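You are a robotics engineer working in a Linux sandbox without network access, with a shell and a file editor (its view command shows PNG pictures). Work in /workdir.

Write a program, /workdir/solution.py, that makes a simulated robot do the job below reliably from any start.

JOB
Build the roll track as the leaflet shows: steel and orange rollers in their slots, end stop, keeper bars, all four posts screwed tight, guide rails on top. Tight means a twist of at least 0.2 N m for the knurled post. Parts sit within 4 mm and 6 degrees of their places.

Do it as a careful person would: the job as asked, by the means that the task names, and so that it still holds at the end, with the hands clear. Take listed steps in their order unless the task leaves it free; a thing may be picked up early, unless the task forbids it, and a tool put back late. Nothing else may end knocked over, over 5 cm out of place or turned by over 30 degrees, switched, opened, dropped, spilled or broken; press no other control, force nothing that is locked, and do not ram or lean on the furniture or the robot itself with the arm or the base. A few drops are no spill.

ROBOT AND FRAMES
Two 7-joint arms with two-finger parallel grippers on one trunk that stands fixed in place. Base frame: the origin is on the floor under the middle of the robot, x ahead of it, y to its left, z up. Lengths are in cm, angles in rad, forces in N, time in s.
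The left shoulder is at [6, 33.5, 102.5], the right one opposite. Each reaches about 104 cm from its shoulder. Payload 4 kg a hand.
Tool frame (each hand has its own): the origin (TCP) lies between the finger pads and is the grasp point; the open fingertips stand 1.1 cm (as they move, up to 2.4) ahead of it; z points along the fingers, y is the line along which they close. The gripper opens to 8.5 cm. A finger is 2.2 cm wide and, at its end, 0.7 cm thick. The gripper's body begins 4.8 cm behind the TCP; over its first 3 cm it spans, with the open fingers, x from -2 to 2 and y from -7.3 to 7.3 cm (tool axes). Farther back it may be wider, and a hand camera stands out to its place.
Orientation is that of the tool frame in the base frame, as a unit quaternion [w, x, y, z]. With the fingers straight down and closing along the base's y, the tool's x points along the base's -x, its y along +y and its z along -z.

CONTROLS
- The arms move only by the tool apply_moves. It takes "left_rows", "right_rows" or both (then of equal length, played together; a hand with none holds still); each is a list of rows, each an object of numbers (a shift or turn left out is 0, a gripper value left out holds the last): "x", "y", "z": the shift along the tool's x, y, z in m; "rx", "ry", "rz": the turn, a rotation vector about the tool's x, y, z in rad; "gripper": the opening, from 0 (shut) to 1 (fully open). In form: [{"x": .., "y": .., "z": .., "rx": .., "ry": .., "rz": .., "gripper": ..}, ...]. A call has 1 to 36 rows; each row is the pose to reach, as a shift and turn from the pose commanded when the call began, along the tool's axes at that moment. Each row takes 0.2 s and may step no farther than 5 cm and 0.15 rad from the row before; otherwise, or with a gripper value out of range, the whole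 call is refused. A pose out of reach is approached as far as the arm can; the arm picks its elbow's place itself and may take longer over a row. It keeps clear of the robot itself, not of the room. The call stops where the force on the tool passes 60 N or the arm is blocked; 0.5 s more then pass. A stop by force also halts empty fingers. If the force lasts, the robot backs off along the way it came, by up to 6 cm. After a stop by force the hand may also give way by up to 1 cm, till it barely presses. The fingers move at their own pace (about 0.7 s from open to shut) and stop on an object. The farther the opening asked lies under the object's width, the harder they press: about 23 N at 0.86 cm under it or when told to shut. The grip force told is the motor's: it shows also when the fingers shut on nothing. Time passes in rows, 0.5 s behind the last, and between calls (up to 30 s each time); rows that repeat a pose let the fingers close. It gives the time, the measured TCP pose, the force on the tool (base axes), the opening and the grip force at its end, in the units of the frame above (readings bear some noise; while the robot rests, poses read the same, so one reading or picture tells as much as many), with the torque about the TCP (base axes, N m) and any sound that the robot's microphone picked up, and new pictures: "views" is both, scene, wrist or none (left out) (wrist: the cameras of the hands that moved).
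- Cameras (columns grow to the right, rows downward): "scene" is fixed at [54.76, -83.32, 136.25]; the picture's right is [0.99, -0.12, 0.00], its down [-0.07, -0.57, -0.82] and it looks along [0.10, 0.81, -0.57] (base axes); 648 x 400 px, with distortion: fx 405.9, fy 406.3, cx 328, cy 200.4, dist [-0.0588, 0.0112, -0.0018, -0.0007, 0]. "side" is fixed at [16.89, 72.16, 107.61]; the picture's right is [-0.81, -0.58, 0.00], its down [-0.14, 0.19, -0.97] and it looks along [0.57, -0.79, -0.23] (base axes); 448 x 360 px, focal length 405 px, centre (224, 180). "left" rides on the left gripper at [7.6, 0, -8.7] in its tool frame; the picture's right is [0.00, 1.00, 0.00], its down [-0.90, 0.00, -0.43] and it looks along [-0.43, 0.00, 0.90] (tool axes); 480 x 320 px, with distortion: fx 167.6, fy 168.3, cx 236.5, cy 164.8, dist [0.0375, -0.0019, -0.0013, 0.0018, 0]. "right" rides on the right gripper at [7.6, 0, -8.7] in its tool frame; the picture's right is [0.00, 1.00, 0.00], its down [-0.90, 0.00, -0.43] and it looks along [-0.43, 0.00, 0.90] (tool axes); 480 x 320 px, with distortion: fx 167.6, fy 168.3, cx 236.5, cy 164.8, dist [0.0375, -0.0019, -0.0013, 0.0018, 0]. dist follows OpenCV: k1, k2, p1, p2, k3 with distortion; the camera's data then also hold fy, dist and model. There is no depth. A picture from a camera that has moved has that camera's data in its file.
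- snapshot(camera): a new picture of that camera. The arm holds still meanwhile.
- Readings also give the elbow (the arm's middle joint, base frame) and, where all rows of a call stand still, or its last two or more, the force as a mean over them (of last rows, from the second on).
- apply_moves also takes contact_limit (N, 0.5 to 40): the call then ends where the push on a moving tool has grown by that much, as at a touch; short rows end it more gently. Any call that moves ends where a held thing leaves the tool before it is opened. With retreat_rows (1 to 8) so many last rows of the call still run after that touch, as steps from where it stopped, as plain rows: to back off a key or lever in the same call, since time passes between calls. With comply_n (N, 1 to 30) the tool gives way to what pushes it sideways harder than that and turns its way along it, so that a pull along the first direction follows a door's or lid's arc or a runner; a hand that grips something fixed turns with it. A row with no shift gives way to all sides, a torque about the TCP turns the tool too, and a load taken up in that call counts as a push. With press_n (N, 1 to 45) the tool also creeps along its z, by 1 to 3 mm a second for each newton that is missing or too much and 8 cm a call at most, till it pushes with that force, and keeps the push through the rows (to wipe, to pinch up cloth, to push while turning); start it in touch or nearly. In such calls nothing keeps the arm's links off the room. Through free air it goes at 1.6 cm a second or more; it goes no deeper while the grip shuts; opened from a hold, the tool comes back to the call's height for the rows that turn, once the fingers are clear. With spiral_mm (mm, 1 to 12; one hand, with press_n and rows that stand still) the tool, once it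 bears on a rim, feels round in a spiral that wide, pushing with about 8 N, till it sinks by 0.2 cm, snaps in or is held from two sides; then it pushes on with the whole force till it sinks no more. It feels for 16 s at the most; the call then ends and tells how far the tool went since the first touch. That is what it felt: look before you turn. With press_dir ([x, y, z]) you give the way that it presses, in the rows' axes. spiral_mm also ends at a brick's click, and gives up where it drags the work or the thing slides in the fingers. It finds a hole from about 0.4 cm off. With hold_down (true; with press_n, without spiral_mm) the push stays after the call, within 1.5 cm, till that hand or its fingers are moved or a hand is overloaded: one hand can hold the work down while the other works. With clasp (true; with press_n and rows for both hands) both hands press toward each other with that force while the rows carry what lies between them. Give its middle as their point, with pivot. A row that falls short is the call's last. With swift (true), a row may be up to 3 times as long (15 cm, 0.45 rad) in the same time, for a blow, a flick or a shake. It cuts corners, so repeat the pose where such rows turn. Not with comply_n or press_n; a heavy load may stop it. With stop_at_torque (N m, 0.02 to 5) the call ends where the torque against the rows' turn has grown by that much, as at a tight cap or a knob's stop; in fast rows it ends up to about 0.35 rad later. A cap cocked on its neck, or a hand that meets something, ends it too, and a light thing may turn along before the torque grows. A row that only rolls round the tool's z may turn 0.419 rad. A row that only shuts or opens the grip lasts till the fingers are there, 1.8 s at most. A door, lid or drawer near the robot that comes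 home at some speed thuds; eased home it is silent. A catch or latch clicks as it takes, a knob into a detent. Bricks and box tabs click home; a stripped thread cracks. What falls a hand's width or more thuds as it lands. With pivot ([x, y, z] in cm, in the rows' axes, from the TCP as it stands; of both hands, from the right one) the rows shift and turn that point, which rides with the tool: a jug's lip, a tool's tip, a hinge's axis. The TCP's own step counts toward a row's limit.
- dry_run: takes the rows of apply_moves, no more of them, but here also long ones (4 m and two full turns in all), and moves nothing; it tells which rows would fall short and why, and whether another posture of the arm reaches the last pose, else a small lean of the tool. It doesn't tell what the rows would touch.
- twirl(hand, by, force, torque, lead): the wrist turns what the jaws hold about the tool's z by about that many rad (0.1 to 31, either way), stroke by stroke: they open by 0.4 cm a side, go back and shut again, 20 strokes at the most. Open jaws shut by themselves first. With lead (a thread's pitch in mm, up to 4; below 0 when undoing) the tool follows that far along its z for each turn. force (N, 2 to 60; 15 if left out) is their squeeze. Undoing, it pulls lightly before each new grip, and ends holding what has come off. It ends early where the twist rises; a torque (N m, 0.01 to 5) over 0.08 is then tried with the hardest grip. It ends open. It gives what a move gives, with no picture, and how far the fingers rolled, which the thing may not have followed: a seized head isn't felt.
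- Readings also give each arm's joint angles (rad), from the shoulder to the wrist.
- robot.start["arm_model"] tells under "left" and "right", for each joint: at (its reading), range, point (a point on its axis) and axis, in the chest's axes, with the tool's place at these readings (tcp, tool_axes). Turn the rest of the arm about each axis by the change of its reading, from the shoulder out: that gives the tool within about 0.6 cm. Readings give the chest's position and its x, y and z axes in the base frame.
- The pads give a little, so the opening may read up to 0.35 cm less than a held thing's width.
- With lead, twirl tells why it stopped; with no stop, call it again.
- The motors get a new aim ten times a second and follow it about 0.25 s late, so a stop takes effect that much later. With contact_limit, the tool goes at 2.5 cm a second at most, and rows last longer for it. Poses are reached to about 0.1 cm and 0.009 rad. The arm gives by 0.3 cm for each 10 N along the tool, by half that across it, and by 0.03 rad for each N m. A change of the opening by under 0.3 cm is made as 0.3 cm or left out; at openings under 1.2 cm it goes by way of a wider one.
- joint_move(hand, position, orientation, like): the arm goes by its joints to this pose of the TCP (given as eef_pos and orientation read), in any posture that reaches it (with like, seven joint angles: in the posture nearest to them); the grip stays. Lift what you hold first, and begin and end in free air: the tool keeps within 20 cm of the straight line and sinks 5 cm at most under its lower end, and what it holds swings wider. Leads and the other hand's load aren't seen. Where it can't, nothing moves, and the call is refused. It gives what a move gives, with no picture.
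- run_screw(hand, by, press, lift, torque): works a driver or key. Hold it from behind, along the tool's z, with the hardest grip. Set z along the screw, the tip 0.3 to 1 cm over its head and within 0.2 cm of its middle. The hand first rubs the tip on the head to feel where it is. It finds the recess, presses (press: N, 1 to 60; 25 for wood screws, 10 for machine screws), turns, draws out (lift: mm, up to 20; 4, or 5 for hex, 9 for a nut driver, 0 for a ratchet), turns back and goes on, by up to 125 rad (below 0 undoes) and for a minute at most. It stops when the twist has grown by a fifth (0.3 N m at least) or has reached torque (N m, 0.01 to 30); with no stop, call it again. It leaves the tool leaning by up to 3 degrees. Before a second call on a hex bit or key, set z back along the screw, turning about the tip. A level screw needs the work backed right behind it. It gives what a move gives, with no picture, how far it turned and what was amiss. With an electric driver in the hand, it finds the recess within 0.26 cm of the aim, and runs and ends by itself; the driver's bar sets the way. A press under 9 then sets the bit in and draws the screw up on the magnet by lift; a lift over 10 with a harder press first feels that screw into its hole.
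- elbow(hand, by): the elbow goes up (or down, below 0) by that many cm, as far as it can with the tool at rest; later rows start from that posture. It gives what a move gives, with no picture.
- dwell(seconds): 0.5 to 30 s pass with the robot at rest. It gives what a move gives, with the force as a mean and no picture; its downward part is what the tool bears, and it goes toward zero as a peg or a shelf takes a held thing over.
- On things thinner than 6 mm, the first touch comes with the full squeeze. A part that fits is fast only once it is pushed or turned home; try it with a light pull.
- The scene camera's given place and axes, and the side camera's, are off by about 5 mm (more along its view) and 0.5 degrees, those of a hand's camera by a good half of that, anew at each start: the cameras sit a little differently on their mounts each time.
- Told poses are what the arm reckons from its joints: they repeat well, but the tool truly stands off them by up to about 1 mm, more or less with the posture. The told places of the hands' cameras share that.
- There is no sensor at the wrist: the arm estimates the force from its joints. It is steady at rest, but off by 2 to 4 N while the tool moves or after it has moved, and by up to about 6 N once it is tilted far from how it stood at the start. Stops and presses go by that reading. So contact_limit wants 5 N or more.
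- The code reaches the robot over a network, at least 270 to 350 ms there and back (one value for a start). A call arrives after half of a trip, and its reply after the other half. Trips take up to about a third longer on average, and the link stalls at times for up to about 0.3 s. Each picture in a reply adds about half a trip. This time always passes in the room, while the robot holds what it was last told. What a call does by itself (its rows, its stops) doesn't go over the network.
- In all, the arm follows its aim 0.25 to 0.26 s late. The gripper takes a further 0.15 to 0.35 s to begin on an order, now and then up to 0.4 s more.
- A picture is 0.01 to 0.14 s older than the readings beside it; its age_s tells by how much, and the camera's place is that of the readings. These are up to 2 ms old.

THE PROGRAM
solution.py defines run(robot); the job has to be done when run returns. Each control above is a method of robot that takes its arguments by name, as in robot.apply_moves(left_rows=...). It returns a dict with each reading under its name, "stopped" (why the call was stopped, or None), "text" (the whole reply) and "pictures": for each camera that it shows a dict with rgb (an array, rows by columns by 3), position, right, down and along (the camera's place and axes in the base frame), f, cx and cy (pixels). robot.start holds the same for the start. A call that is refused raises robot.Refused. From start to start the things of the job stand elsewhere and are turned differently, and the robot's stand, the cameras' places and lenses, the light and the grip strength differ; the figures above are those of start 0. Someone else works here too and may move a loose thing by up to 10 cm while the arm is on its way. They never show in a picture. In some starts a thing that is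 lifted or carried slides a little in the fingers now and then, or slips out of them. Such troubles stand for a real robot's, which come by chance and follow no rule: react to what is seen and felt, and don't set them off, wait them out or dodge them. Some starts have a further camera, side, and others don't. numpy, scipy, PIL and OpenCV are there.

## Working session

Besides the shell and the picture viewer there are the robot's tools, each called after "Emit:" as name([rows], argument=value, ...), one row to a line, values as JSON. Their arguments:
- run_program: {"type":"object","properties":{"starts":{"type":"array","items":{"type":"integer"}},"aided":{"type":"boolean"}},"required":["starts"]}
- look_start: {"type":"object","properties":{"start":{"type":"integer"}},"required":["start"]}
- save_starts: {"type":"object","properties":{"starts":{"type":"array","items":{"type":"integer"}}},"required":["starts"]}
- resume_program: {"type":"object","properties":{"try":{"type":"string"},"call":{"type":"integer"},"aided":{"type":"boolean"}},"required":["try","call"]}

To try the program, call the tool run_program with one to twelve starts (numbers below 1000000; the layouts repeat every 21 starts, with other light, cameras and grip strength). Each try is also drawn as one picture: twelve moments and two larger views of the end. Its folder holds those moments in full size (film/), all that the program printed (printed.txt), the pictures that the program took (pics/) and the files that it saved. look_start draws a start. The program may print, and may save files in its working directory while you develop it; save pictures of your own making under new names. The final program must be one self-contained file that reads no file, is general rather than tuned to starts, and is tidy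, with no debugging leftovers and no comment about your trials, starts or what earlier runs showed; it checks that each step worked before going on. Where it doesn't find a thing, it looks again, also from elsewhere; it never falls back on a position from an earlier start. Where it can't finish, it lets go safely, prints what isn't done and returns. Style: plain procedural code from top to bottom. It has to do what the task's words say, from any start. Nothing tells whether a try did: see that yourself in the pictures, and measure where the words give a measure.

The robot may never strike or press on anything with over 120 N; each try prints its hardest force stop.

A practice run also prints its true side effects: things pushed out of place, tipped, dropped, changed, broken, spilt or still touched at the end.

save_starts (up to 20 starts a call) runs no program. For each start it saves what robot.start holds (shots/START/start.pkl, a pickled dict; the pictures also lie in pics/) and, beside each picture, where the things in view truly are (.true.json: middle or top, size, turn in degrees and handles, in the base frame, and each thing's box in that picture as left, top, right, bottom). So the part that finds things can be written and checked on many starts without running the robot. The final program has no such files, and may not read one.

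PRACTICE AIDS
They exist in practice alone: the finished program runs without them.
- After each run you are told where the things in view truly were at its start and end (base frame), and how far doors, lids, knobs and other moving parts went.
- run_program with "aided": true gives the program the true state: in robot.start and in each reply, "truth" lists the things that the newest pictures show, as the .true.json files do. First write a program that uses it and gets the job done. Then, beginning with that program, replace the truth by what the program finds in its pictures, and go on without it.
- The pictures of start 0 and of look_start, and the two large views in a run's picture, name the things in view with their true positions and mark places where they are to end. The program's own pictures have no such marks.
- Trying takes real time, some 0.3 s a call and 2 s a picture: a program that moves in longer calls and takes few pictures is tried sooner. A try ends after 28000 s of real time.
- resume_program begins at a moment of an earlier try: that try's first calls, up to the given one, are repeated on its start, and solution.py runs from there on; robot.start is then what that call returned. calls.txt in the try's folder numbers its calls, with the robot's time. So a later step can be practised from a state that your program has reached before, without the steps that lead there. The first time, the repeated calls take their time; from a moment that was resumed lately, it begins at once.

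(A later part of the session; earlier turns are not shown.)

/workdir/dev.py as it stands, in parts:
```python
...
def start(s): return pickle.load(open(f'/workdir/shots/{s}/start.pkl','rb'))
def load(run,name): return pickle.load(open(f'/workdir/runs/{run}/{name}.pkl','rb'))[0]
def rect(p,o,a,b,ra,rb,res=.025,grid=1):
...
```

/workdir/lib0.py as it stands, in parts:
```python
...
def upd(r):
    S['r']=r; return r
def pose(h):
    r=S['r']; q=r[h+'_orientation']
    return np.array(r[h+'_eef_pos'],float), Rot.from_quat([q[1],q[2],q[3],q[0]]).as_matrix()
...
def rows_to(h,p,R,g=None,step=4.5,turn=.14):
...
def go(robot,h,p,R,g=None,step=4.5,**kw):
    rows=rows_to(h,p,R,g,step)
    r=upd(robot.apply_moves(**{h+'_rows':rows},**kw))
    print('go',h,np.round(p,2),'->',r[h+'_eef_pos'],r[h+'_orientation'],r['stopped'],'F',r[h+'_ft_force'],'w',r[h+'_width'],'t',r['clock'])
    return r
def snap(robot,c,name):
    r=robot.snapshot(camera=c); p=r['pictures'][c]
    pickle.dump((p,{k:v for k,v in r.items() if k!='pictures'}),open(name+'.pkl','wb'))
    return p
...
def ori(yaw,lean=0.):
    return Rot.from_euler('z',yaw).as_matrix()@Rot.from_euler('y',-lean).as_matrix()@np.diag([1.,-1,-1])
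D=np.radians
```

View /workdir/pics/a.png

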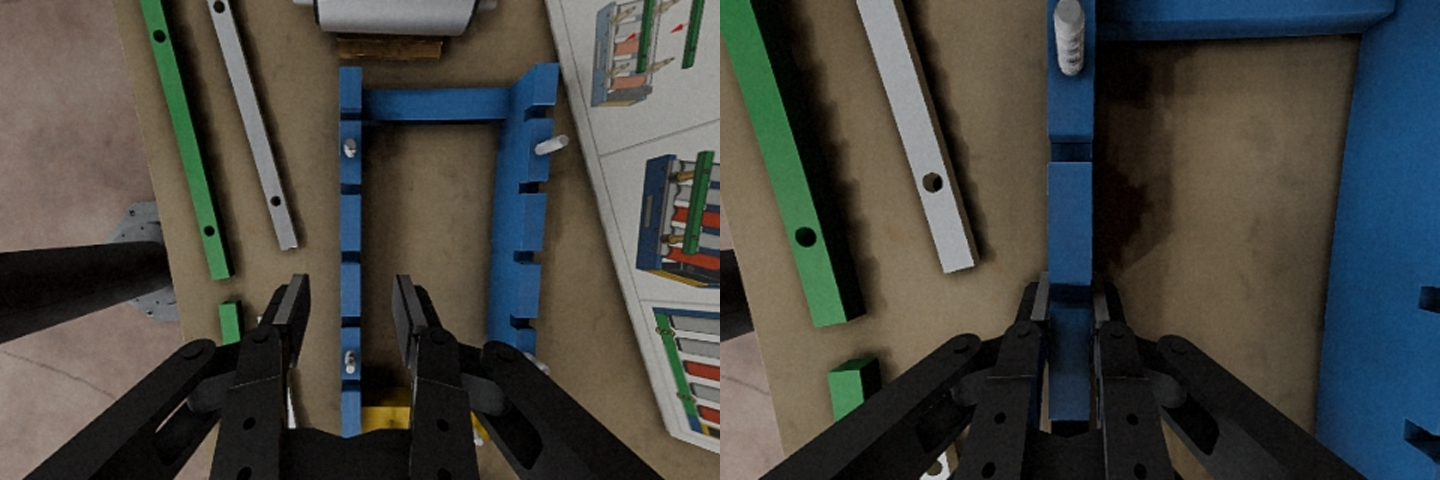

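```bash
cd /workdir; cat > vis0.py <<'E'
import numpy as np, cv2
from scipy.spatial.transform import Rotation as Rot
from scipy.ndimage import map_coordinates

def rigid(p=(0,0,0), rv=(0,0,0)):
    T=np.eye(4); T[:3,:3]=Rot.from_rotvec(rv).as_matrix(); T[:3,3]=p; return T
def apply(T,P): return np.asarray(P,float)@T[:3,:3].T+T[:3,3]
inv=np.linalg.inv
def box(c,size,col): return ('box',np.array(c,float),np.array(size,float)/2,2,col)
def cyl(c,d,l,ax,col):
    h=np.full(3,d/2); h[ax]=l/2; return ('cyl',np.array(c,float),h,ax,col)
def view(p):
    T=np.eye(4); T[:3,:3]=Rot.from_matrix(np.array([p['right'],p['down'],p['along']]).T).as_matrix(); T[:3,3]=p['position']
    return dict(T=T,f=np.array([p['f'],p.get('fy',p['f'])]),c=np.array([p['cx'],p['cy']]),k=np.array(p.get('dist',np.zeros(5)),float),
        img=cv2.GaussianBlur(p['rgb'].astype('f4'),(0,0),.6),rgb=p['rgb'])
def pix(v,C):
    z=np.maximum(C[...,2],1e-3); x=np.clip(C[...,0]/z,-2.2,2.2); y=np.clip(C[...,1]/z,-2.2,2.2); k=v['k']; r=x*x+y*y; s=1+k[0]*r+k[1]*r*r
    return np.stack([x*s+2*k[2]*x*y+k[3]*(r+2*x*x),y*s+k[2]*(r+2*y*y)+2*k[3]*x*y],-1)*v['f']+v['c']
def cast(solids,o,d):
    best=np.full(len(d),1e9); who=np.full(len(d),-1); nrm=np.zeros((len(d),3))
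    d=np.where(np.abs(d)<1e-9,1e-9,d)
    for i,(sh,c,h,ax,col) in enumerate(solids):
        q=o-c; a=(-h-q)/d; b=(h-q)/d; lo=np.minimum(a,b); hi=np.maximum(a,b)
        if sh=='box':
            k=lo.argmax(1); t0=lo.max(1); t1=hi.min(1); n=np.eye(3)[k]
        else:
            m=np.arange(3)!=ax; A=(d[:,m]**2).sum(1); B=d[:,m]@q[m]; disc=B*B-A*(q[m]@q[m]-h[m][0]**2)
            s=np.sqrt(np.maximum(disc,0)); r0=(-B-s)/A; r1=np.where(disc>0,(-B+s)/A,-1e9)
            t0=np.maximum(r0,lo[:,ax]); t1=np.minimum(r1,hi[:,ax])
            n=np.where((r0>lo[:,ax])[:,None],(q+d*t0[:,None])*m/h[m][0],np.eye(3)[ax])
        hit=(t0<=t1)&(t0>0)&(t0<best-1e-6)
        best[hit]=t0[hit]; who[hit]=i; nrm[hit]=n[hit]
    return best,who,nrm
def outline(solids,o,counts=None,gap=.25):
    P=[];Tn=[];N=[]
    def num(l,lo=2):
        n=counts[len(N)] if counts else max(lo,int(l/gap)); N.append(n); return (np.arange(n)+.5)/n
    for sh,c,h,ax,col in solids:
        E=np.eye(3)
        if sh=='box':
            for a in range(3):
                b,e=(a+1)%3,(a+2)%3
                for sb in(-1,1):
                    for se in(-1,1):
                        t=(num(2*h[a])*2-1)*max(h[a]-.1,0)
                        P.append(c+sb*h[b]*E[b]+se*h[e]*E[e]+t[:,None]*E[a]); Tn.append(np.tile(E[a],(len(t),1)))
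        else:
            b,e=(ax+1)%3,(ax+2)%3; r=h[b]; q=o-c
            for s in(-1,1):
                t=num(6.3*r,20)*2*np.pi
                P.append(c+s*h[ax]*E[ax]+r*(np.outer(np.cos(t),E[b])+np.outer(np.sin(t),E[e]))); Tn.append(np.outer(-np.sin(t),E[b])+np.outer(np.cos(t),E[e]))
                a=np.arctan2(q[e],q[b])+s*np.arccos(min(1,r/max(np.hypot(q[b],q[e]),1e-6)))
                t=(num(2*h[ax],0)*2-1)*h[ax]
                P.append(c+r*(np.cos(a)*E[b]+np.sin(a)*E[e])+t[:,None]*E[ax]); Tn.append(np.tile(E[ax],(len(t),1)))
    return np.vstack(P),np.vstack(Tn),N
def visible(solids,o,P,Tn,f):
    d=P-o; L=np.linalg.norm(d,axis=1); d/=L[:,None]
    s=np.cross(d,Tn); sn=np.linalg.norm(s,axis=1); s/=np.maximum(sn,1e-6)[:,None]
    t0,_,_=cast(solids,o,d)
    ta,wa,na=cast(solids,o,d+s*1.0/f); tb,wb,nb=cast(solids,o,d-s*1.0/f)
    cols=np.array([x[4] for x in solids]+['none'])
    diff=(cols[wa]!=cols[wb])|(np.abs((na*nb).sum(1))<.8)|(np.abs(ta-tb)>1.5)
    near=np.minimum(np.abs(ta-L),np.abs(tb-L))<.9
    return (t0>L-.06)&diff&near&(sn>.25),cols[wa],cols[wb]
def search(v,uv,n,reach):
    s=np.arange(-reach-1,reach+1.01,.5)
    Q=uv[:,None]+s[None,:,None]*n[:,None]
    t=n[:,::-1]*[1,-1]
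    I=sum(cv2.remap(v['img'],(Q[...,0]+k*t[:,:1]).astype('f4'),(Q[...,1]+k*t[:,1:]).astype('f4'),cv2.INTER_CUBIC,borderMode=cv2.BORDER_REPLICATE) for k in(-1,0,1))/3
    G=np.linalg.norm(I[:,2:]-I[:,:-2],axis=2); s=s[1:-1]
    pk=(G[:,1:-1]>=G[:,:-2])&(G[:,1:-1]>G[:,2:])
    sc=np.where(pk,G[:,1:-1]*np.exp(-.5*(s[1:-1]/reach)**2),0); k=sc.argmax(1)+1; r=np.arange(len(k))
    a,b,c=G[r,k-1],G[r,k],G[r,k+1]
    return s[k]+.25*(a-c)/np.minimum(a-2*b+c,-1e-6),np.where(sc.max(1)>0,b,0)
E
cat > geo.py <<'E'
from dev import *; from vis0 import *
import sys
def frame(g):
    S=[]; e=[-g['L']]+[g['s0']+i*g['pitch']+s*g['sw']/2 for i in range(5) for s in(-1,1)]+[g['L']]
    for v in(-g['v'],g['v']):
        S.append(box((0,v,g['hb']/2),(2*g['L'],g['w'],g['hb']),'blue'))
        for a,b in zip(e[::2],e[1::2]): S.append(box(((a+b)/2,v,(g['hb']+g['h'])/2),(b-a,g['w'],g['h']-g['hb']),'blue'))
        for u in(g['st0'],g['st1']): S.append(cyl((u,v,(g['h']+g['sh'])/2),g['sd'],g['sh']-g['h'],2,'steel'))
    S.append(box((g['yu'],0,g['yh']/2),(g['yw'],2*g['v']-g['w'],g['yh']),'yellow'))
    S.append(box((g['bu'],0,g['bh']/2),(g['bw'],2*g['v']-g['w'],g['bh']),'blue'))
    for v in(-g['pv'],g['pv']): S.append(cyl((g['pu'],v,(g['yh']+g['ph'])/2),g['pd'],g['ph']-g['yh'],2,'steel'))
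    return S
def roller(g):
    return [cyl((0,0,0),g['d'],g['l'],0,'steel'),cyl((0,0,0),g['cd'],g['cl'],0,'black'),cyl((0,0,0),g['ad'],g['al'],0,'steel')]
def bar(g):
    return [box((0,0,g['h']/2),(g['l'],g['w'],g['h']),'steel')]+[cyl((s*g['hu'],0,g['h']),g['hd'],.004,2,'hole') for s in(-1,1)]
def post(g):
    return [cyl((0,0,g['h0']/2),g['d0'],g['h0'],2,'brass'),cyl((0,0,(g['h0']+g['h1'])/2),g['d1'],g['h1']-g['h0'],2,'brass'),cyl((0,0,(g['h2']+g['h1'])/2),g['d2'],g['h2']-g['h1'],2,'brass')]
def gmask(uv,w=8.5):
    u=np.abs(uv[:,0]-237);r=uv[:,1]
    return (r>278)|((u>52)&(r>184+np.maximum(0,(u-85)*.55)))|((u>60)&(r>240))
def solve(fn,g,free,poses,views,cam,camfree,reaches=(5,4,3,2,2,1.5,1.5),slack=True,draw=None,tag=''):
    # poses: list of [x,y,z,yaw]; views: list of (view,[pose idx])
    g=dict(g); nv=len(views); x=np.r_[[g[k] for k in free],np.ravel(poses),cam,np.zeros(3*nv)]; nf=len(free); npz=4*len(poses)
    sig=np.r_[np.full(nf,1.),np.tile([2,2,.002 if not camfree else .3,.1],len(poses)),np.array([.3]*3+[.006]*3)*(1 if camfree else 1e-3),np.full(3*nv,.03)]; x0=x.copy()
    def un(x):
        gg=dict(g); gg.update(zip(free,x[:nf])); c=x[nf+npz:nf+npz+6]
        return fn(gg),[rigid(p[:3],(0,0,p[3])) for p in x[nf:nf+npz].reshape(-1,4)],[rigid(x[nf+npz+6+3*i:][:3])@v['T']@rigid(c[:3],c[3:]) for i,(v,_) in enumerate(views)]
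    for reach in reaches:
        S,Ts,Cs=un(x); obs=[]
        for i,(v,idx) in enumerate(views):
            for j in idx:
                M=inv(Cs[i])@Ts[j]; o=inv(M)[:3,3]; P,Tn,N=outline(S,o); ok,ca,cb=visible(S,o,P,Tn,168)
                uv=pix(v,apply(M,P)); t=pix(v,apply(M,P+.01*Tn))-uv; n=t[:,::-1]*[1,-1]; n/=np.linalg.norm(n,axis=1)[:,None]+1e-12
                ok&=(uv[:,0]>4)&(uv[:,0]<475)&(uv[:,1]>4)&(uv[:,1]<315)&~gmask(uv)&(apply(Ts[j],P)[:,2]>74.25)
                if ok.sum()<5: continue
                s,G=search(v,uv[ok],n[ok],reach)
                w=np.clip(G/25,0,1)/(1+(s/(reach*.4))**2)
                obs.append((i,j,N,ok,uv[ok]+s[:,None]*n[ok],n[ok],np.sqrt(w)/.6,s,G))
        def res(x):
            S,Ts,Cs=un(x); R=[]
            for i,j,N,ok,q,n,w,_,_ in obs:
                M=inv(Cs[i])@Ts[j]; P=outline(S,inv(M)[:3,3],N)[0][ok]
                R.append(((pix(views[i][0],apply(M,P))-q)*n).sum(1)*w/2)
            return np.r_[np.concatenate(R),(x-x0)/sig]
        r=res(x); J=np.array([(res(x+1e-4*e)-r)/1e-4 for e in np.eye(len(x))]).T
        x=x-np.linalg.lstsq(J,r,rcond=None)[0]
    s=np.concatenate([o[7][o[8]>12] for o in obs])
    print(tag,{k:round(float(a),3) for k,a in zip(free,x)},'\n poses',np.round(x[nf:nf+npz].reshape(-1,4)*[1,1,1,57.296],2).tolist(),'cam',np.round(x[nf+npz:nf+npz+6],4),'med',np.median(np.abs(s)).round(2))
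    if camfree: print(np.round(x[nf+npz+6:].reshape(-1,3),2).tolist())
    S,Ts,Cs=un(x); ims=[]
    for i in draw or []:
        v=views[i][0]; im=cv2.resize(v['rgb'],None,fx=4,fy=4,interpolation=cv2.INTER_CUBIC)[:,:,::-1].copy()
        for ii,j,N,ok,*_ in obs:
            if ii==i:
                M=inv(Cs[i])@Ts[j]
                for p in pix(v,apply(M,outline(S,inv(M)[:3,3],N)[0][ok])): cv2.circle(im,tuple(int(a) for a in np.round(p*4+1.5)),1,(0,0,255),-1)
        ims.append(im)
    g.update(zip(free,x[:nf])); return g,x[nf+npz:nf+npz+6],ims
V=lambda r,n:view(load({'3':'003_start0','4':'004_start0','5':'005_start0'}[r],n))
if __name__=='__main__':
    g=dict(L=15.4,s0=-12.4,pitch=5.4,sw=.95,v=7.1,w=1.6,hb=3.7,h=4.7,st0=-9.7,st1=6.5,sh=6.6,sd=.8,yu=13.8,yh=3.2,yw=3.2,bu=-14.2,bh=2,bw=2.4,pv=3.5,pu=13.8,ph=5,pd=.65)
    vs=[(V('3',f'a{i}'),[0]) for i in (1,2,3,4,7,8)]+[(V('4',f'f{i}'),[0]) for i in range(5)]
    g,cam,_=solve(frame,g,[],[[75.7,1.3,74,np.radians(-97)]],vs,np.zeros(6),True,reaches=(6,5,4,3,3))
    g,cam,ims=solve(frame,g,list(g),[[75.7,1.3,74,np.radians(-97)]],vs,cam,True,reaches=(4,3,3,2,2,1.5),draw=[3,8])
    cv2.imwrite('pics/a.png',np.vstack([ims[0][300:1000,500:1900],ims[1][250:1050,200:1600]]))
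E
time python3 geo.py
```

```text
 {} 
 poses [[75.51, 1.2, 73.95, -97.1]] cam [ 0.2606  0.1418 -0.0068 -0.0018 -0.0041 -0.0024] med 0.47
[[0.06, 0.01, 0.08], [-0.03, -0.02, 0.06], [0.03, 0.01, -0.02], [0.0, 0.01, 0.03], [-0.04, -0.06, -0.06], [-0.04, 0.05, -0.05], [-0.0, 0.01, 0.01], [0.0, -0.02, 0.0], [0.04, 0.03, -0.01], [0.03, 0.03, 0.06], [-0.06, -0.06, -0.09]]
 {'L': 15.366, 's0': -12.128, 'pitch': 5.378, 'sw': 0.933, 'v': 7.092, 'w': 1.573, 'hb': 3.914, 'h': 4.774, 'st0': -9.538, 'st1': 6.689, 'sh': 6.812, 'sd': 0.737, 'yu': 13.882, 'yh': 3.24, 'yw': 2.998, 'bu': -14.137, 'bh': 1.655, 'bw': 2.466, 'pv': 3.504, 'pu': 13.877, 'ph': 5.086, 'pd': 0.628} 
 poses [[75.47, 1.37, 74.03, -96.92]] cam [ 0.2263  0.1345 -0.0322 -0.0033 -0.0026 -0.0059] med 0.21
[[0.04, 0.01, 0.02], [-0.01, 0.0, 0.0], [0.01, -0.01, -0.02], [-0.02, 0.0, -0.02], [-0.01, -0.01, 0.0], [-0.01, 0.01, -0.02], [-0.0, 0.02, -0.01], [0.0, -0.01, 0.02], [0.0, -0.01, 0.01], [-0.0, 0.0, 0.01], [-0.01, 0.0, 0.01]]
real	0m26.086s
user	0m27.190s
sys	0m0.119s
```

View /workdir/pics/a.png

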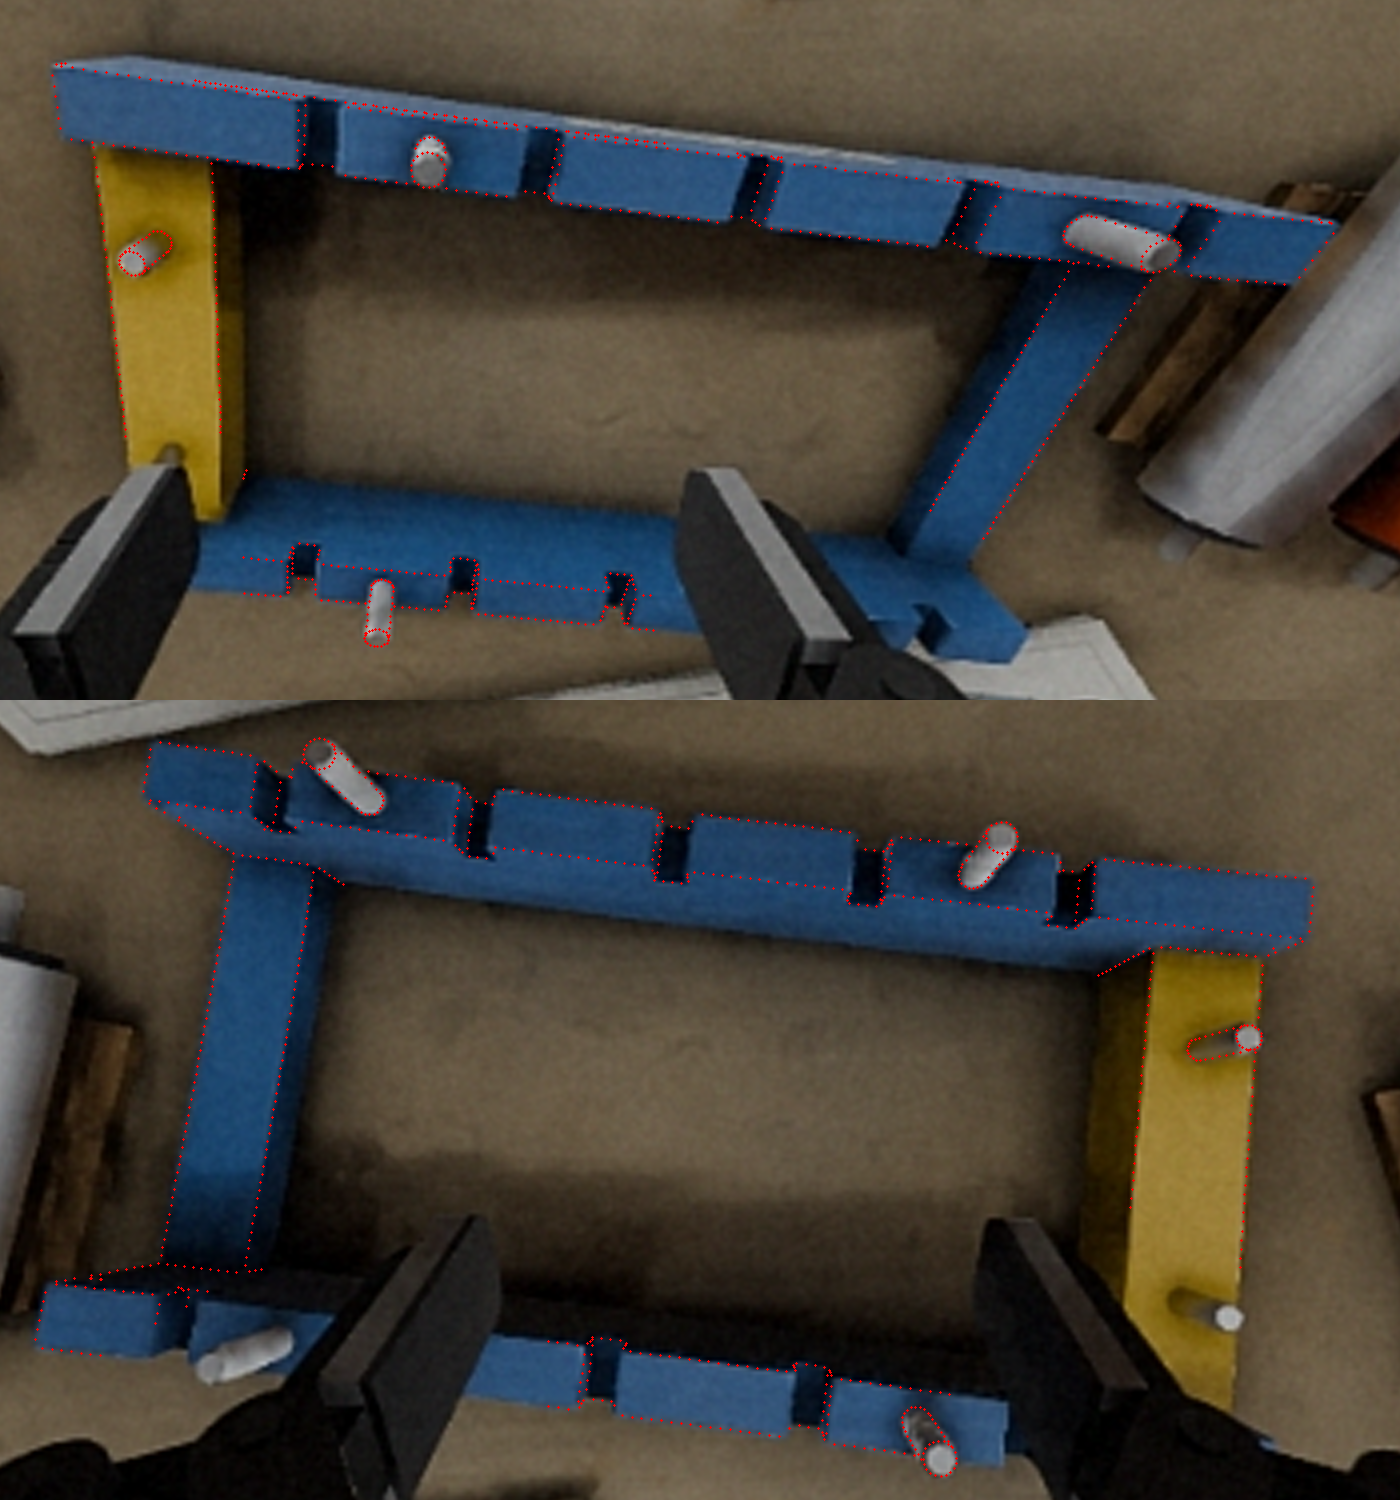

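```bash
cd /workdir; cat > geo2.py <<'E'
from geo import *
r=np.radians
g=dict(L=15.4,s0=-12.2,pitch=5.4,sw=.95,v=7.1,w=1.6,hb=3.85,h=4.7,st0=-9.5,st1=6.7,sh=6.7,sd=.76,yu=13.9,yh=3.2,yw=3.0,bu=-14.2,bh=1.6,bw=2.4,pv=3.5,pu=13.9,ph=5,pd=.62)
vs=[(V('3',f'a{i}'),[0]) for i in (1,2,3,4,7,8)]+[(V('4',f'f{i}'),[0]) for i in range(5)]+[(V('5','a0'),[0])]
cam=np.array([ 0.2263,0.1345,-0.0322,-0.0033,-0.0026,-0.0059])
g,cam,ims=solve(frame,g,[k for k in g if k not in('L','pitch','v','pv')],[[75.5,1.37,74,r(-96.9)]],vs,cam,True,reaches=(2,2,1.5,1.5,1.5,1.5))
a=lambda s,i:[(V(x[0],x[1:]),i) for x in s.split()]
_,_,i1=solve(roller,dict(d=3.6,l=11.2,cd=3.2,cl=11.8,ad=.8,al=15.6),['d','l','cd','cl','ad','al'],[[74.3,-30.3,76.35,r(13)],[72.7,-23.5,76.35,r(13)]],a('3a5 3a6 3a7 4f1 4f4 4f5 3a2',[0,1]),cam,False,draw=[2])
_,_,i2=solve(bar,dict(l=25.2,w=1.6,h=.9,hu=8.1,hd=1.),['l','w','h','hu','hd'],[[60.4,-14.1,74,r(-88)]],a('3a1 3a2 3a3 3a4 3a8 3a5 3a7 4f4',[0]),cam,False,draw=[4])
_,_,i3=solve(bar,dict(l=25.2,w=1.6,h=1.2,hu=8.1,hd=1.),['l','w','h','hu','hd'],[[56.1,-12.4,74,r(-92)]],a('3a1 3a2 3a8 3a5 3a0',[0]),cam,False,draw=[2])
_,_,i4=solve(bar,dict(l=11,w=2.2,h=5,hu=3.5,hd=.9),['l','w','h','hu','hd'],[[76,-41.9,74,r(19)]],a('3a5 3a6 3a7 4f4 4f5 3a0',[0]),cam,False,draw=[2])
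_,_,i5=solve(post,dict(d0=2.6,h0=1.5,d1=1.6,h1=4.2,d2=.8,h2=6),['d0','h0','d1','h1','d2','h2'],[[64.6,-39.9,74,0],[62.7,-31.7,74,0]],a('3a5 3a6 3a7 3a8 4f4',[0,1]),cam,False,draw=[2])
cv2.imwrite('pics/a.png',np.vstack([np.hstack([i1[0][200:900,600:1200],i5[0][0:700,50:850]]),np.hstack([i2[0][400:800,450:1850]]),np.hstack([i3[0][350:600,450:1250],i4[0][450:700,100:700]])]))
E
time python3 geo2.py
```

```text
 {'s0': -12.17, 'sw': 0.929, 'w': 1.578, 'hb': 3.755, 'h': 4.614, 'st0': -9.543, 'st1': 6.702, 'sh': 6.537, 'sd': 0.781, 'yu': 13.907, 'yh': 3.092, 'yw': 2.998, 'bu': -14.171, 'bh': 1.47, 'bw': 2.468, 'pu': 13.905, 'ph': 4.921, 'pd': 0.642} 
 poses [[75.54, 1.39, 73.94, -96.93]] cam [ 0.2307  0.08    0.195  -0.0035 -0.0029 -0.0056] med 0.2
[[0.04, 0.02, 0.03], [-0.01, 0.0, 0.01], [0.01, -0.0, -0.01], [-0.01, 0.0, -0.01], [0.0, -0.02, -0.0], [-0.01, -0.01, -0.02], [-0.0, 0.02, -0.0], [0.0, -0.02, 0.01], [0.0, -0.0, 0.01], [0.0, -0.0, 0.01], [-0.02, -0.01, 0.0], [0.0, 0.03, -0.05]]
 {'d': 3.629, 'l': 11.385, 'cd': 3.5, 'cl': 11.372, 'ad': 0.781, 'al': 15.56} 
 poses [[74.22, -30.27, 76.35, 13.23], [72.62, -23.42, 76.35, 13.12]] cam [ 0.2307  0.08    0.195  -0.0035 -0.0029 -0.0056] med 0.14
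 {'l': 25.182, 'w': 1.618, 'h': 1.002, 'hu': 8.101, 'hd': 0.916} 
 poses [[60.28, -14.05, 74.0, -87.52]] cam [ 0.2307  0.08    0.195  -0.0035 -0.0029 -0.0056] med 0.11
 {'l': 25.138, 'w': 1.629, 'h': 1.307, 'hu': 8.085, 'hd': 0.926} 
 poses [[55.95, -12.4, 74.0, -92.14]] cam [ 0.2307  0.08    0.195  -0.0035 -0.0029 -0.0056] med 0.15
 {'l': 10.933, 'w': 2.168, 'h': 5.12, 'hu': 3.49, 'hd': 0.927} 
 poses [[75.84, -41.85, 74.0, 19.19]] cam [ 0.2307  0.08    0.195  -0.0035 -0.0029 -0.0056] med 0.09
 {'d0': 2.524, 'h0': 1.646, 'd1': 1.456, 'h1': 4.456, 'd2': 0.664, 'h2': 6.087} 
 poses [[64.52, -39.81, 74.0, 0.0], [62.55, -31.61, 74.0, -0.0]] cam [ 0.2307  0.08    0.195  -0.0035 -0.0029 -0.0056] med 0.42
real	0m22.100s
user	0m26.225s
sys	0m0.108s
```

View /workdir/pics/a.png

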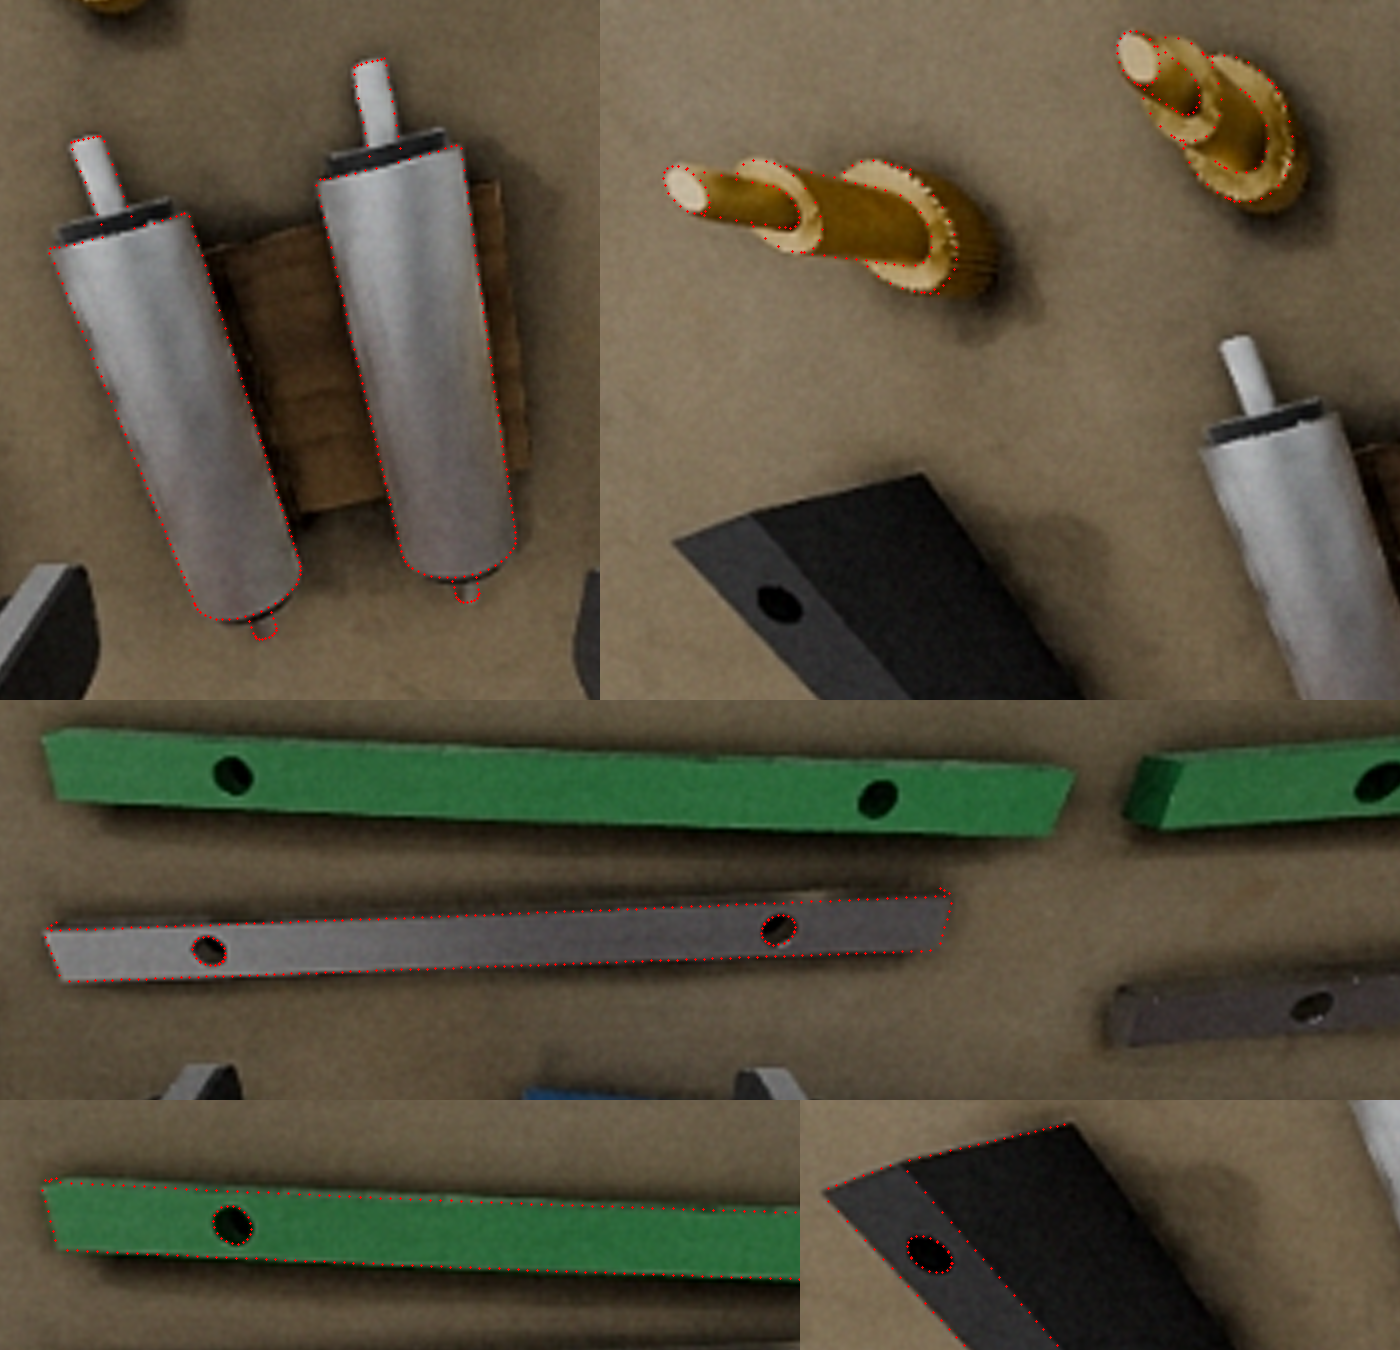

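```bash
cd /workdir; python3 -c "
from dev import *
ims=[]
for s in (1,3,5,8,9,12,15,17):
    p=start(s)['pictures']['scene']
    ims.append(rect(p,[0,0,74],[0,-1,0],[1,0,0],(-90,90),(40,130),.25,grid=10))
cv2.imwrite('pics/a.png',np.vstack([np.hstack(ims[i:i+2]) for i in (0,2,4,6)]))
ims=[]
for s in range(21):
    p=start(s)['pictures']['scene']
    T=[t for t in json.load(open(f'shots/{s}/pics/000_scene.true.json'))['things'] if t['name']=='track frame'][0]
    ims.append(rect(p,[92,0,74],[0,-1,0],[.5,0,.866],(-2,26),(-6,14),.125,grid=0))
cv2.imwrite('pics/b.png',np.vstack([np.hstack(ims[i:i+7]) for i in (0,7,14)]))
"
```

```text
(no output)
```

View /workdir/pics/a.png

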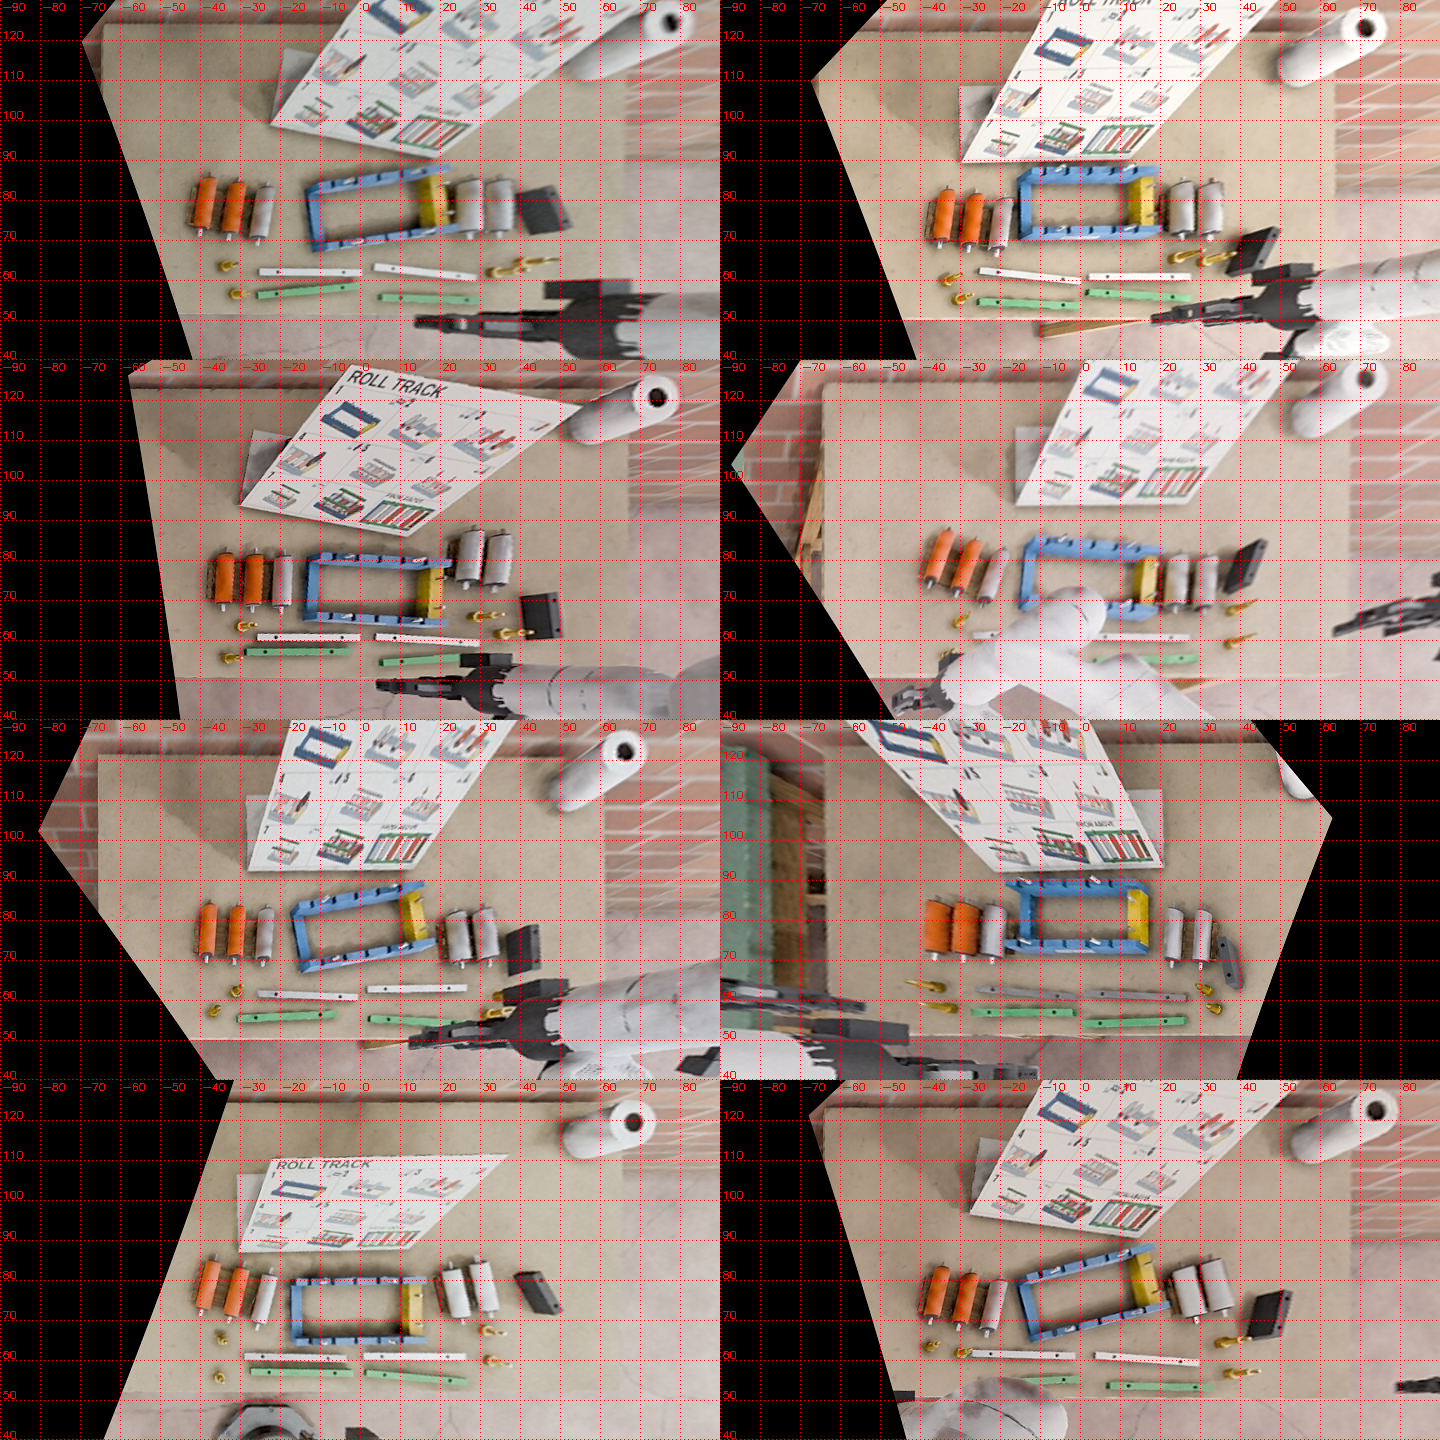

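View /workdir/pics/b.png

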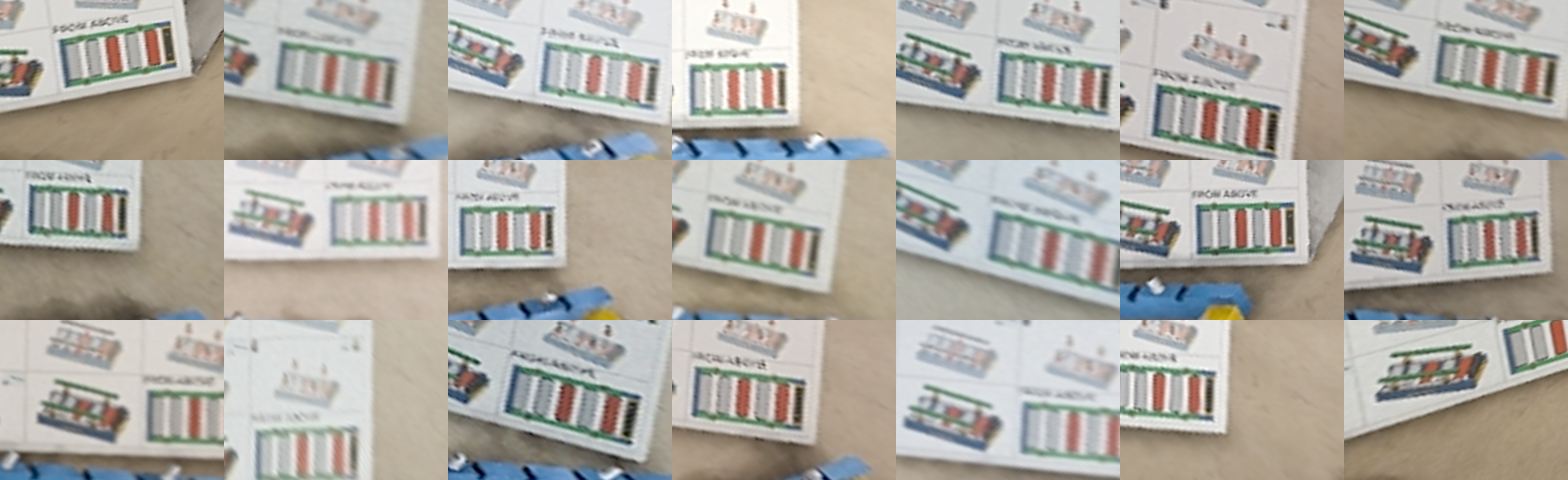

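```bash
cd /workdir; cat lib0.py > solution.py; cat >> solution.py <<'E'
import os,time
def show(t,h,p,R):
    q,Q=pose(h); print(t,np.round(q-p,2),np.round(Rot.from_matrix(Q@R.T).as_rotvec()*1000,1),S['r'][h+'_ft_force'],S['r']['clock'])
def run(robot):
    upd(robot.start); print(os.getcwd(),os.path.exists('/workdir/lib0.py'))
    t0=time.time()
    go(robot,'left',[50,38,100],ori(D(-90)))
    go(robot,'right',[50,-35,100],ori(D(90)))
    h='right';R=ori(D(90))
    for p in ([68,-4,90],[55,-4,90],[69,-8,88]):
        p=np.array(p,float)
        go(robot,h,p,R);show('arr',h,p,R)
        for i in range(2): upd(robot.dwell(seconds=.7));show('dwell',h,p,R)
        for i in range(5): upd(robot.apply_moves(right_rows=rows_to(h,p,R)));show('corr',h,p,R)
        for i in range(4): upd(robot.apply_moves(right_rows=[dict(y=.0003)]));show('y+.03',h,p,R)
        for i in range(2): upd(robot.apply_moves(right_rows=[dict(y=-.0006)]));show('y-.06',h,p,R)
        upd(robot.apply_moves(right_rows=[dict(z=.002*i) for i in range(1,11)]));show('down2',h,p-[0,0,2],R)
        upd(robot.apply_moves(right_rows=[dict(z=-.02)]));show('up2',h,p,R)
        upd(robot.apply_moves(right_rows=[dict(z=.02)],contact_limit=6));show('down2c',h,p-[0,0,2],R)
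    print('real',time.time()-t0);t0=time.time()
    go(robot,h,[62,-52,90],ori(D(0)))
    for i,g in enumerate((1,.65,.42,.3,.19,0.)):
        go(robot,h,[62,-52,90],ori(0),g=g); upd(robot.dwell(seconds=.5)); print(g,S['r']['right_width']); snap(robot,h,f'g{i}')
    print('real',time.time()-t0)
    go(robot,h,[60,-12,95],ori(D(90)))
    go(robot,'left',[62,5,96],ori(D(-90),D(55)))
    for i,g in enumerate((.3,.65)):
        go(robot,h,[60,-12,95],ori(D(90)),g=g); snap(robot,'left',f's{i}');pickle.dump(S['r'],open(f'r{i}.pkl','wb'))
    go(robot,h,[60,-12,95],ori(D(0)),g=.3); snap(robot,'left',f's2');pickle.dump(S['r'],open(f'r2.pkl','wb'))
E
```

```text
(no output)
```

Emit:
run_program(starts=[0])

```text
start 0: the program ran to its end; ended at 108 s after 80 calls; force stops 0; side effects: none; picture: runs/006_start0/film.png
truly, at the start (base frame, cm): track frame middle [75.7, 1.3, 77.3], turned -97.0 degrees; steel roller middle [74.5, 22.7, 76.4], turned -99.0 degrees; steel roller middle [74.3, -30.3, 76.4], turned -77.0 degrees; rubber brake roller middle [76.7, 36.5, 76.4], turned -99.0 degrees; steel roller middle [72.7, -23.5, 76.4], turned -77.0 degrees; rubber brake roller middle [75.6, 29.6, 76.4], turned -99.0 degrees; end stop middle [76.0, -41.9, 76.5], turned -71.0 degrees; keeper bar middle [61.4, 17.1, 74.4], turned -82.0 degrees; guide rail middle [55.7, 15.2, 74.6], turned -87.0 degrees; keeper bar middle [60.4, -14.1, 74.4], turned -88.0 degrees; guide rail middle [56.1, -12.4, 74.6], turned -92.0 degrees; knurled post middle [65.6, 38.8, 77.0], turned -103.0 degrees; knurled post middle [64.6, -39.9, 77.0], turned -75.0 degrees; knurled post middle [60.2, 33.2, 77.0], turned -106.0 degrees; knurled post middle [62.7, -31.7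, 77.0], turned -68.0 degrees; short roller rack middle [73.5, -26.8, 74.5], turned -77.0 degrees
truly, at the end (base frame, cm): track frame middle [75.7, 1.3, 77.3], turned -97.0 degrees; steel roller middle [74.5, 22.7, 76.4], turned -99.0 degrees; steel roller middle [74.3, -30.3, 76.4], turned -77.0 degrees; rubber brake roller middle [76.7, 36.5, 76.4], turned -99.0 degrees; steel roller middle [72.7, -23.5, 76.4], turned -77.0 degrees; rubber brake roller middle [75.6, 29.6, 76.4], turned -99.0 degrees; end stop middle [76.0, -41.9, 76.5], turned -71.0 degrees; keeper bar middle [61.4, 17.1, 74.4], turned -82.0 degrees; guide rail middle [55.7, 15.2, 74.6], turned -87.0 degrees; keeper bar middle [60.4, -14.1, 74.4], turned -88.0 degrees; guide rail middle [56.1, -12.4, 74.6], turned -92.0 degrees; knurled post middle [65.6, 38.8, 77.0], turned -103.0 degrees; knurled post middle [64.6, -39.9, 77.0], turned -75.0 degrees; knurled post middle [60.2, 33.2, 77.0], turned -106.0 degrees; knurled post middle [62.7, -31.7, 77.0], turned -68.0 degrees; short roller rack middle [73.5, -26.8, 74.5], turned -77.0 degrees
0.5, 1.3] 52.5
dwell [-0.01  0.01  0.06] [-1.4 -1.4  2.8] [-1.1, 0.8, 1.2] 54.0
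dwell [-0.01  0.01  0.05] [-1.4 -1.4  2.8] [-1.0, 0.7, 1.1] 55.5
corr [-0.01  0.01  0.05] [-1.4 -1.4  2.8] [-1.1, 0.7, 1.2] 56.5
corr [-0.03 -0.01 -0.06] [ 7.1 -1.4 -7.1] [-0.4, 1.0, 1.8] 57.5
corr [ 0.01  0.08 -0.01] [-2.8  0.   2.8] [-0.4, 0.5, 1.9] 58.6
corr [ 0.01 -0.06  0.  ] [-1.4 -1.4  2.8] [-0.1, 0.9, 2.2] 59.6
corr [0.   0.06 0.01] [-1.4 -1.4  2.8] [-0.1, 0.5, 2.5] 60.6
y+.03 [0.01 0.05 0.  ] [-1.4 -1.4  2.8] [-0.1, 0.4, 2.5] 61.6
y+.03 [0.12 0.05 0.06] [ 0.   5.7 -5.7] [-1.1, 1.2, 3.2] 62.6
y+.03 [0.11 0.05 0.06] [-1.4  4.2 -2.8] [-0.5, 0.9, 2.6] 63.6
y+.03 [0.11 0.04 0.05] [-1.4  4.2 -2.8] [-0.5, 0.9, 2.6] 64.6
y-.06 [0.11 0.04 0.05] [-1.4  4.2 -2.8] [-0.5, 0.9, 2.6] 65.7
y-.06 [-0.01  0.04  0.04] [-1.4  4.2 -2.8] [-0.4, 0.9, 2.4] 66.7
down2 [-0.01  0.    0.03] [-1.4  4.2 -2.8] [-0.9, 1.9, 2.3] 69.6
up2 [-0.06  0.07  0.05] [-1.4  4.2 -2.8] [0.2, 1.5, 0.3] 70.7
down2c [-0.01  0.01 -0.03] [-1.4  4.2 -2.8] [-1.1, 1.4, 1.6] 72.3
real 83.41968321800232
go right [ 62 -52  90] -> [61.99, -52.05, 90.01] [-0.004, 1.0, 0.0, 0.003] None F [-0.4, 1.2, 1.4] w 8.53 t 75.5
go right [ 62 -52  90] -> [61.99, -51.96, 89.96] [0.002, 1.0, 0.001, -0.003] None F [-0.8, 0.0, 1.4] w 8.53 t 76.5
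1 8.53
go right [ 62 -52  90] -> [62.04, -51.96, 90.04] [0.003, 1.0, 0.001, 0.001] None F [-0.8, 0.0, 1.2] w 5.53 t 79.8
0.65 5.53
go right [ 62 -52  90] -> [62.0, -52.07, 90.01] [-0.002, 1.0, -0.002, 0.001] None F [-0.7, 0.7, 1.6] w 3.6 t 83.1
0.42 3.6
go right [ 62 -52  90] -> [62.01, -51.97, 89.94] [0.002, 1.0, -0.002, -0.004] None F [-0.8, 0.1, 2.3] w 2.52 t 86.5
0.3 2.52
go right [ 62 -52  90] -> [61.95, -51.99, 90.05] [-0.002, 1.0, 0.003, 0.002] None F [-0.2, 0.1, 1.1] w 1.6 t 89.7
0.19 1.6
go right [ 62 -52  90] -> [61.98, -52.02, 90.02] [0.001, 1.0, -0.001, 0.001] None F [-0.3, 0.6, 1.3] w 0.0 t 93.1
0.0 0.0
real 26.716514110565186
go right [ 60 -12  95] -> [60.08, -12.01, 94.96] [0.001, 0.706, 0.708, -0.001] None F [0.5, 0.3, 0.1] w 0.0 t 98.2
go left [62  5 96] -> [61.94, 5.05, 95.97] [-0.327, -0.626, 0.629, -0.325] None F [-0.7, -0.4, -1.1] w 8.53 t 100.5
go right [ 60 -12  95] -> [60.05, -12.03, 94.98] [0.0, 0.706, 0.708, 0.0] None F [0.5, 0.2, 0.5] w 2.6 t 102.0
go right [ 60 -12  95] -> [59.95, -11.92, 95.09] [0.0, 0.71, 0.705, 0.0] None F [0.7, -0.3, 0.2] w 5.47 t 104.0
go right [ 60 -12  95] -> [60.0, -12.04, 95.01] [-0.003, 1.0, -0.003, -0.002] None F [-1.4, 0.4, -0.4] w 2.6 t 107.7
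```

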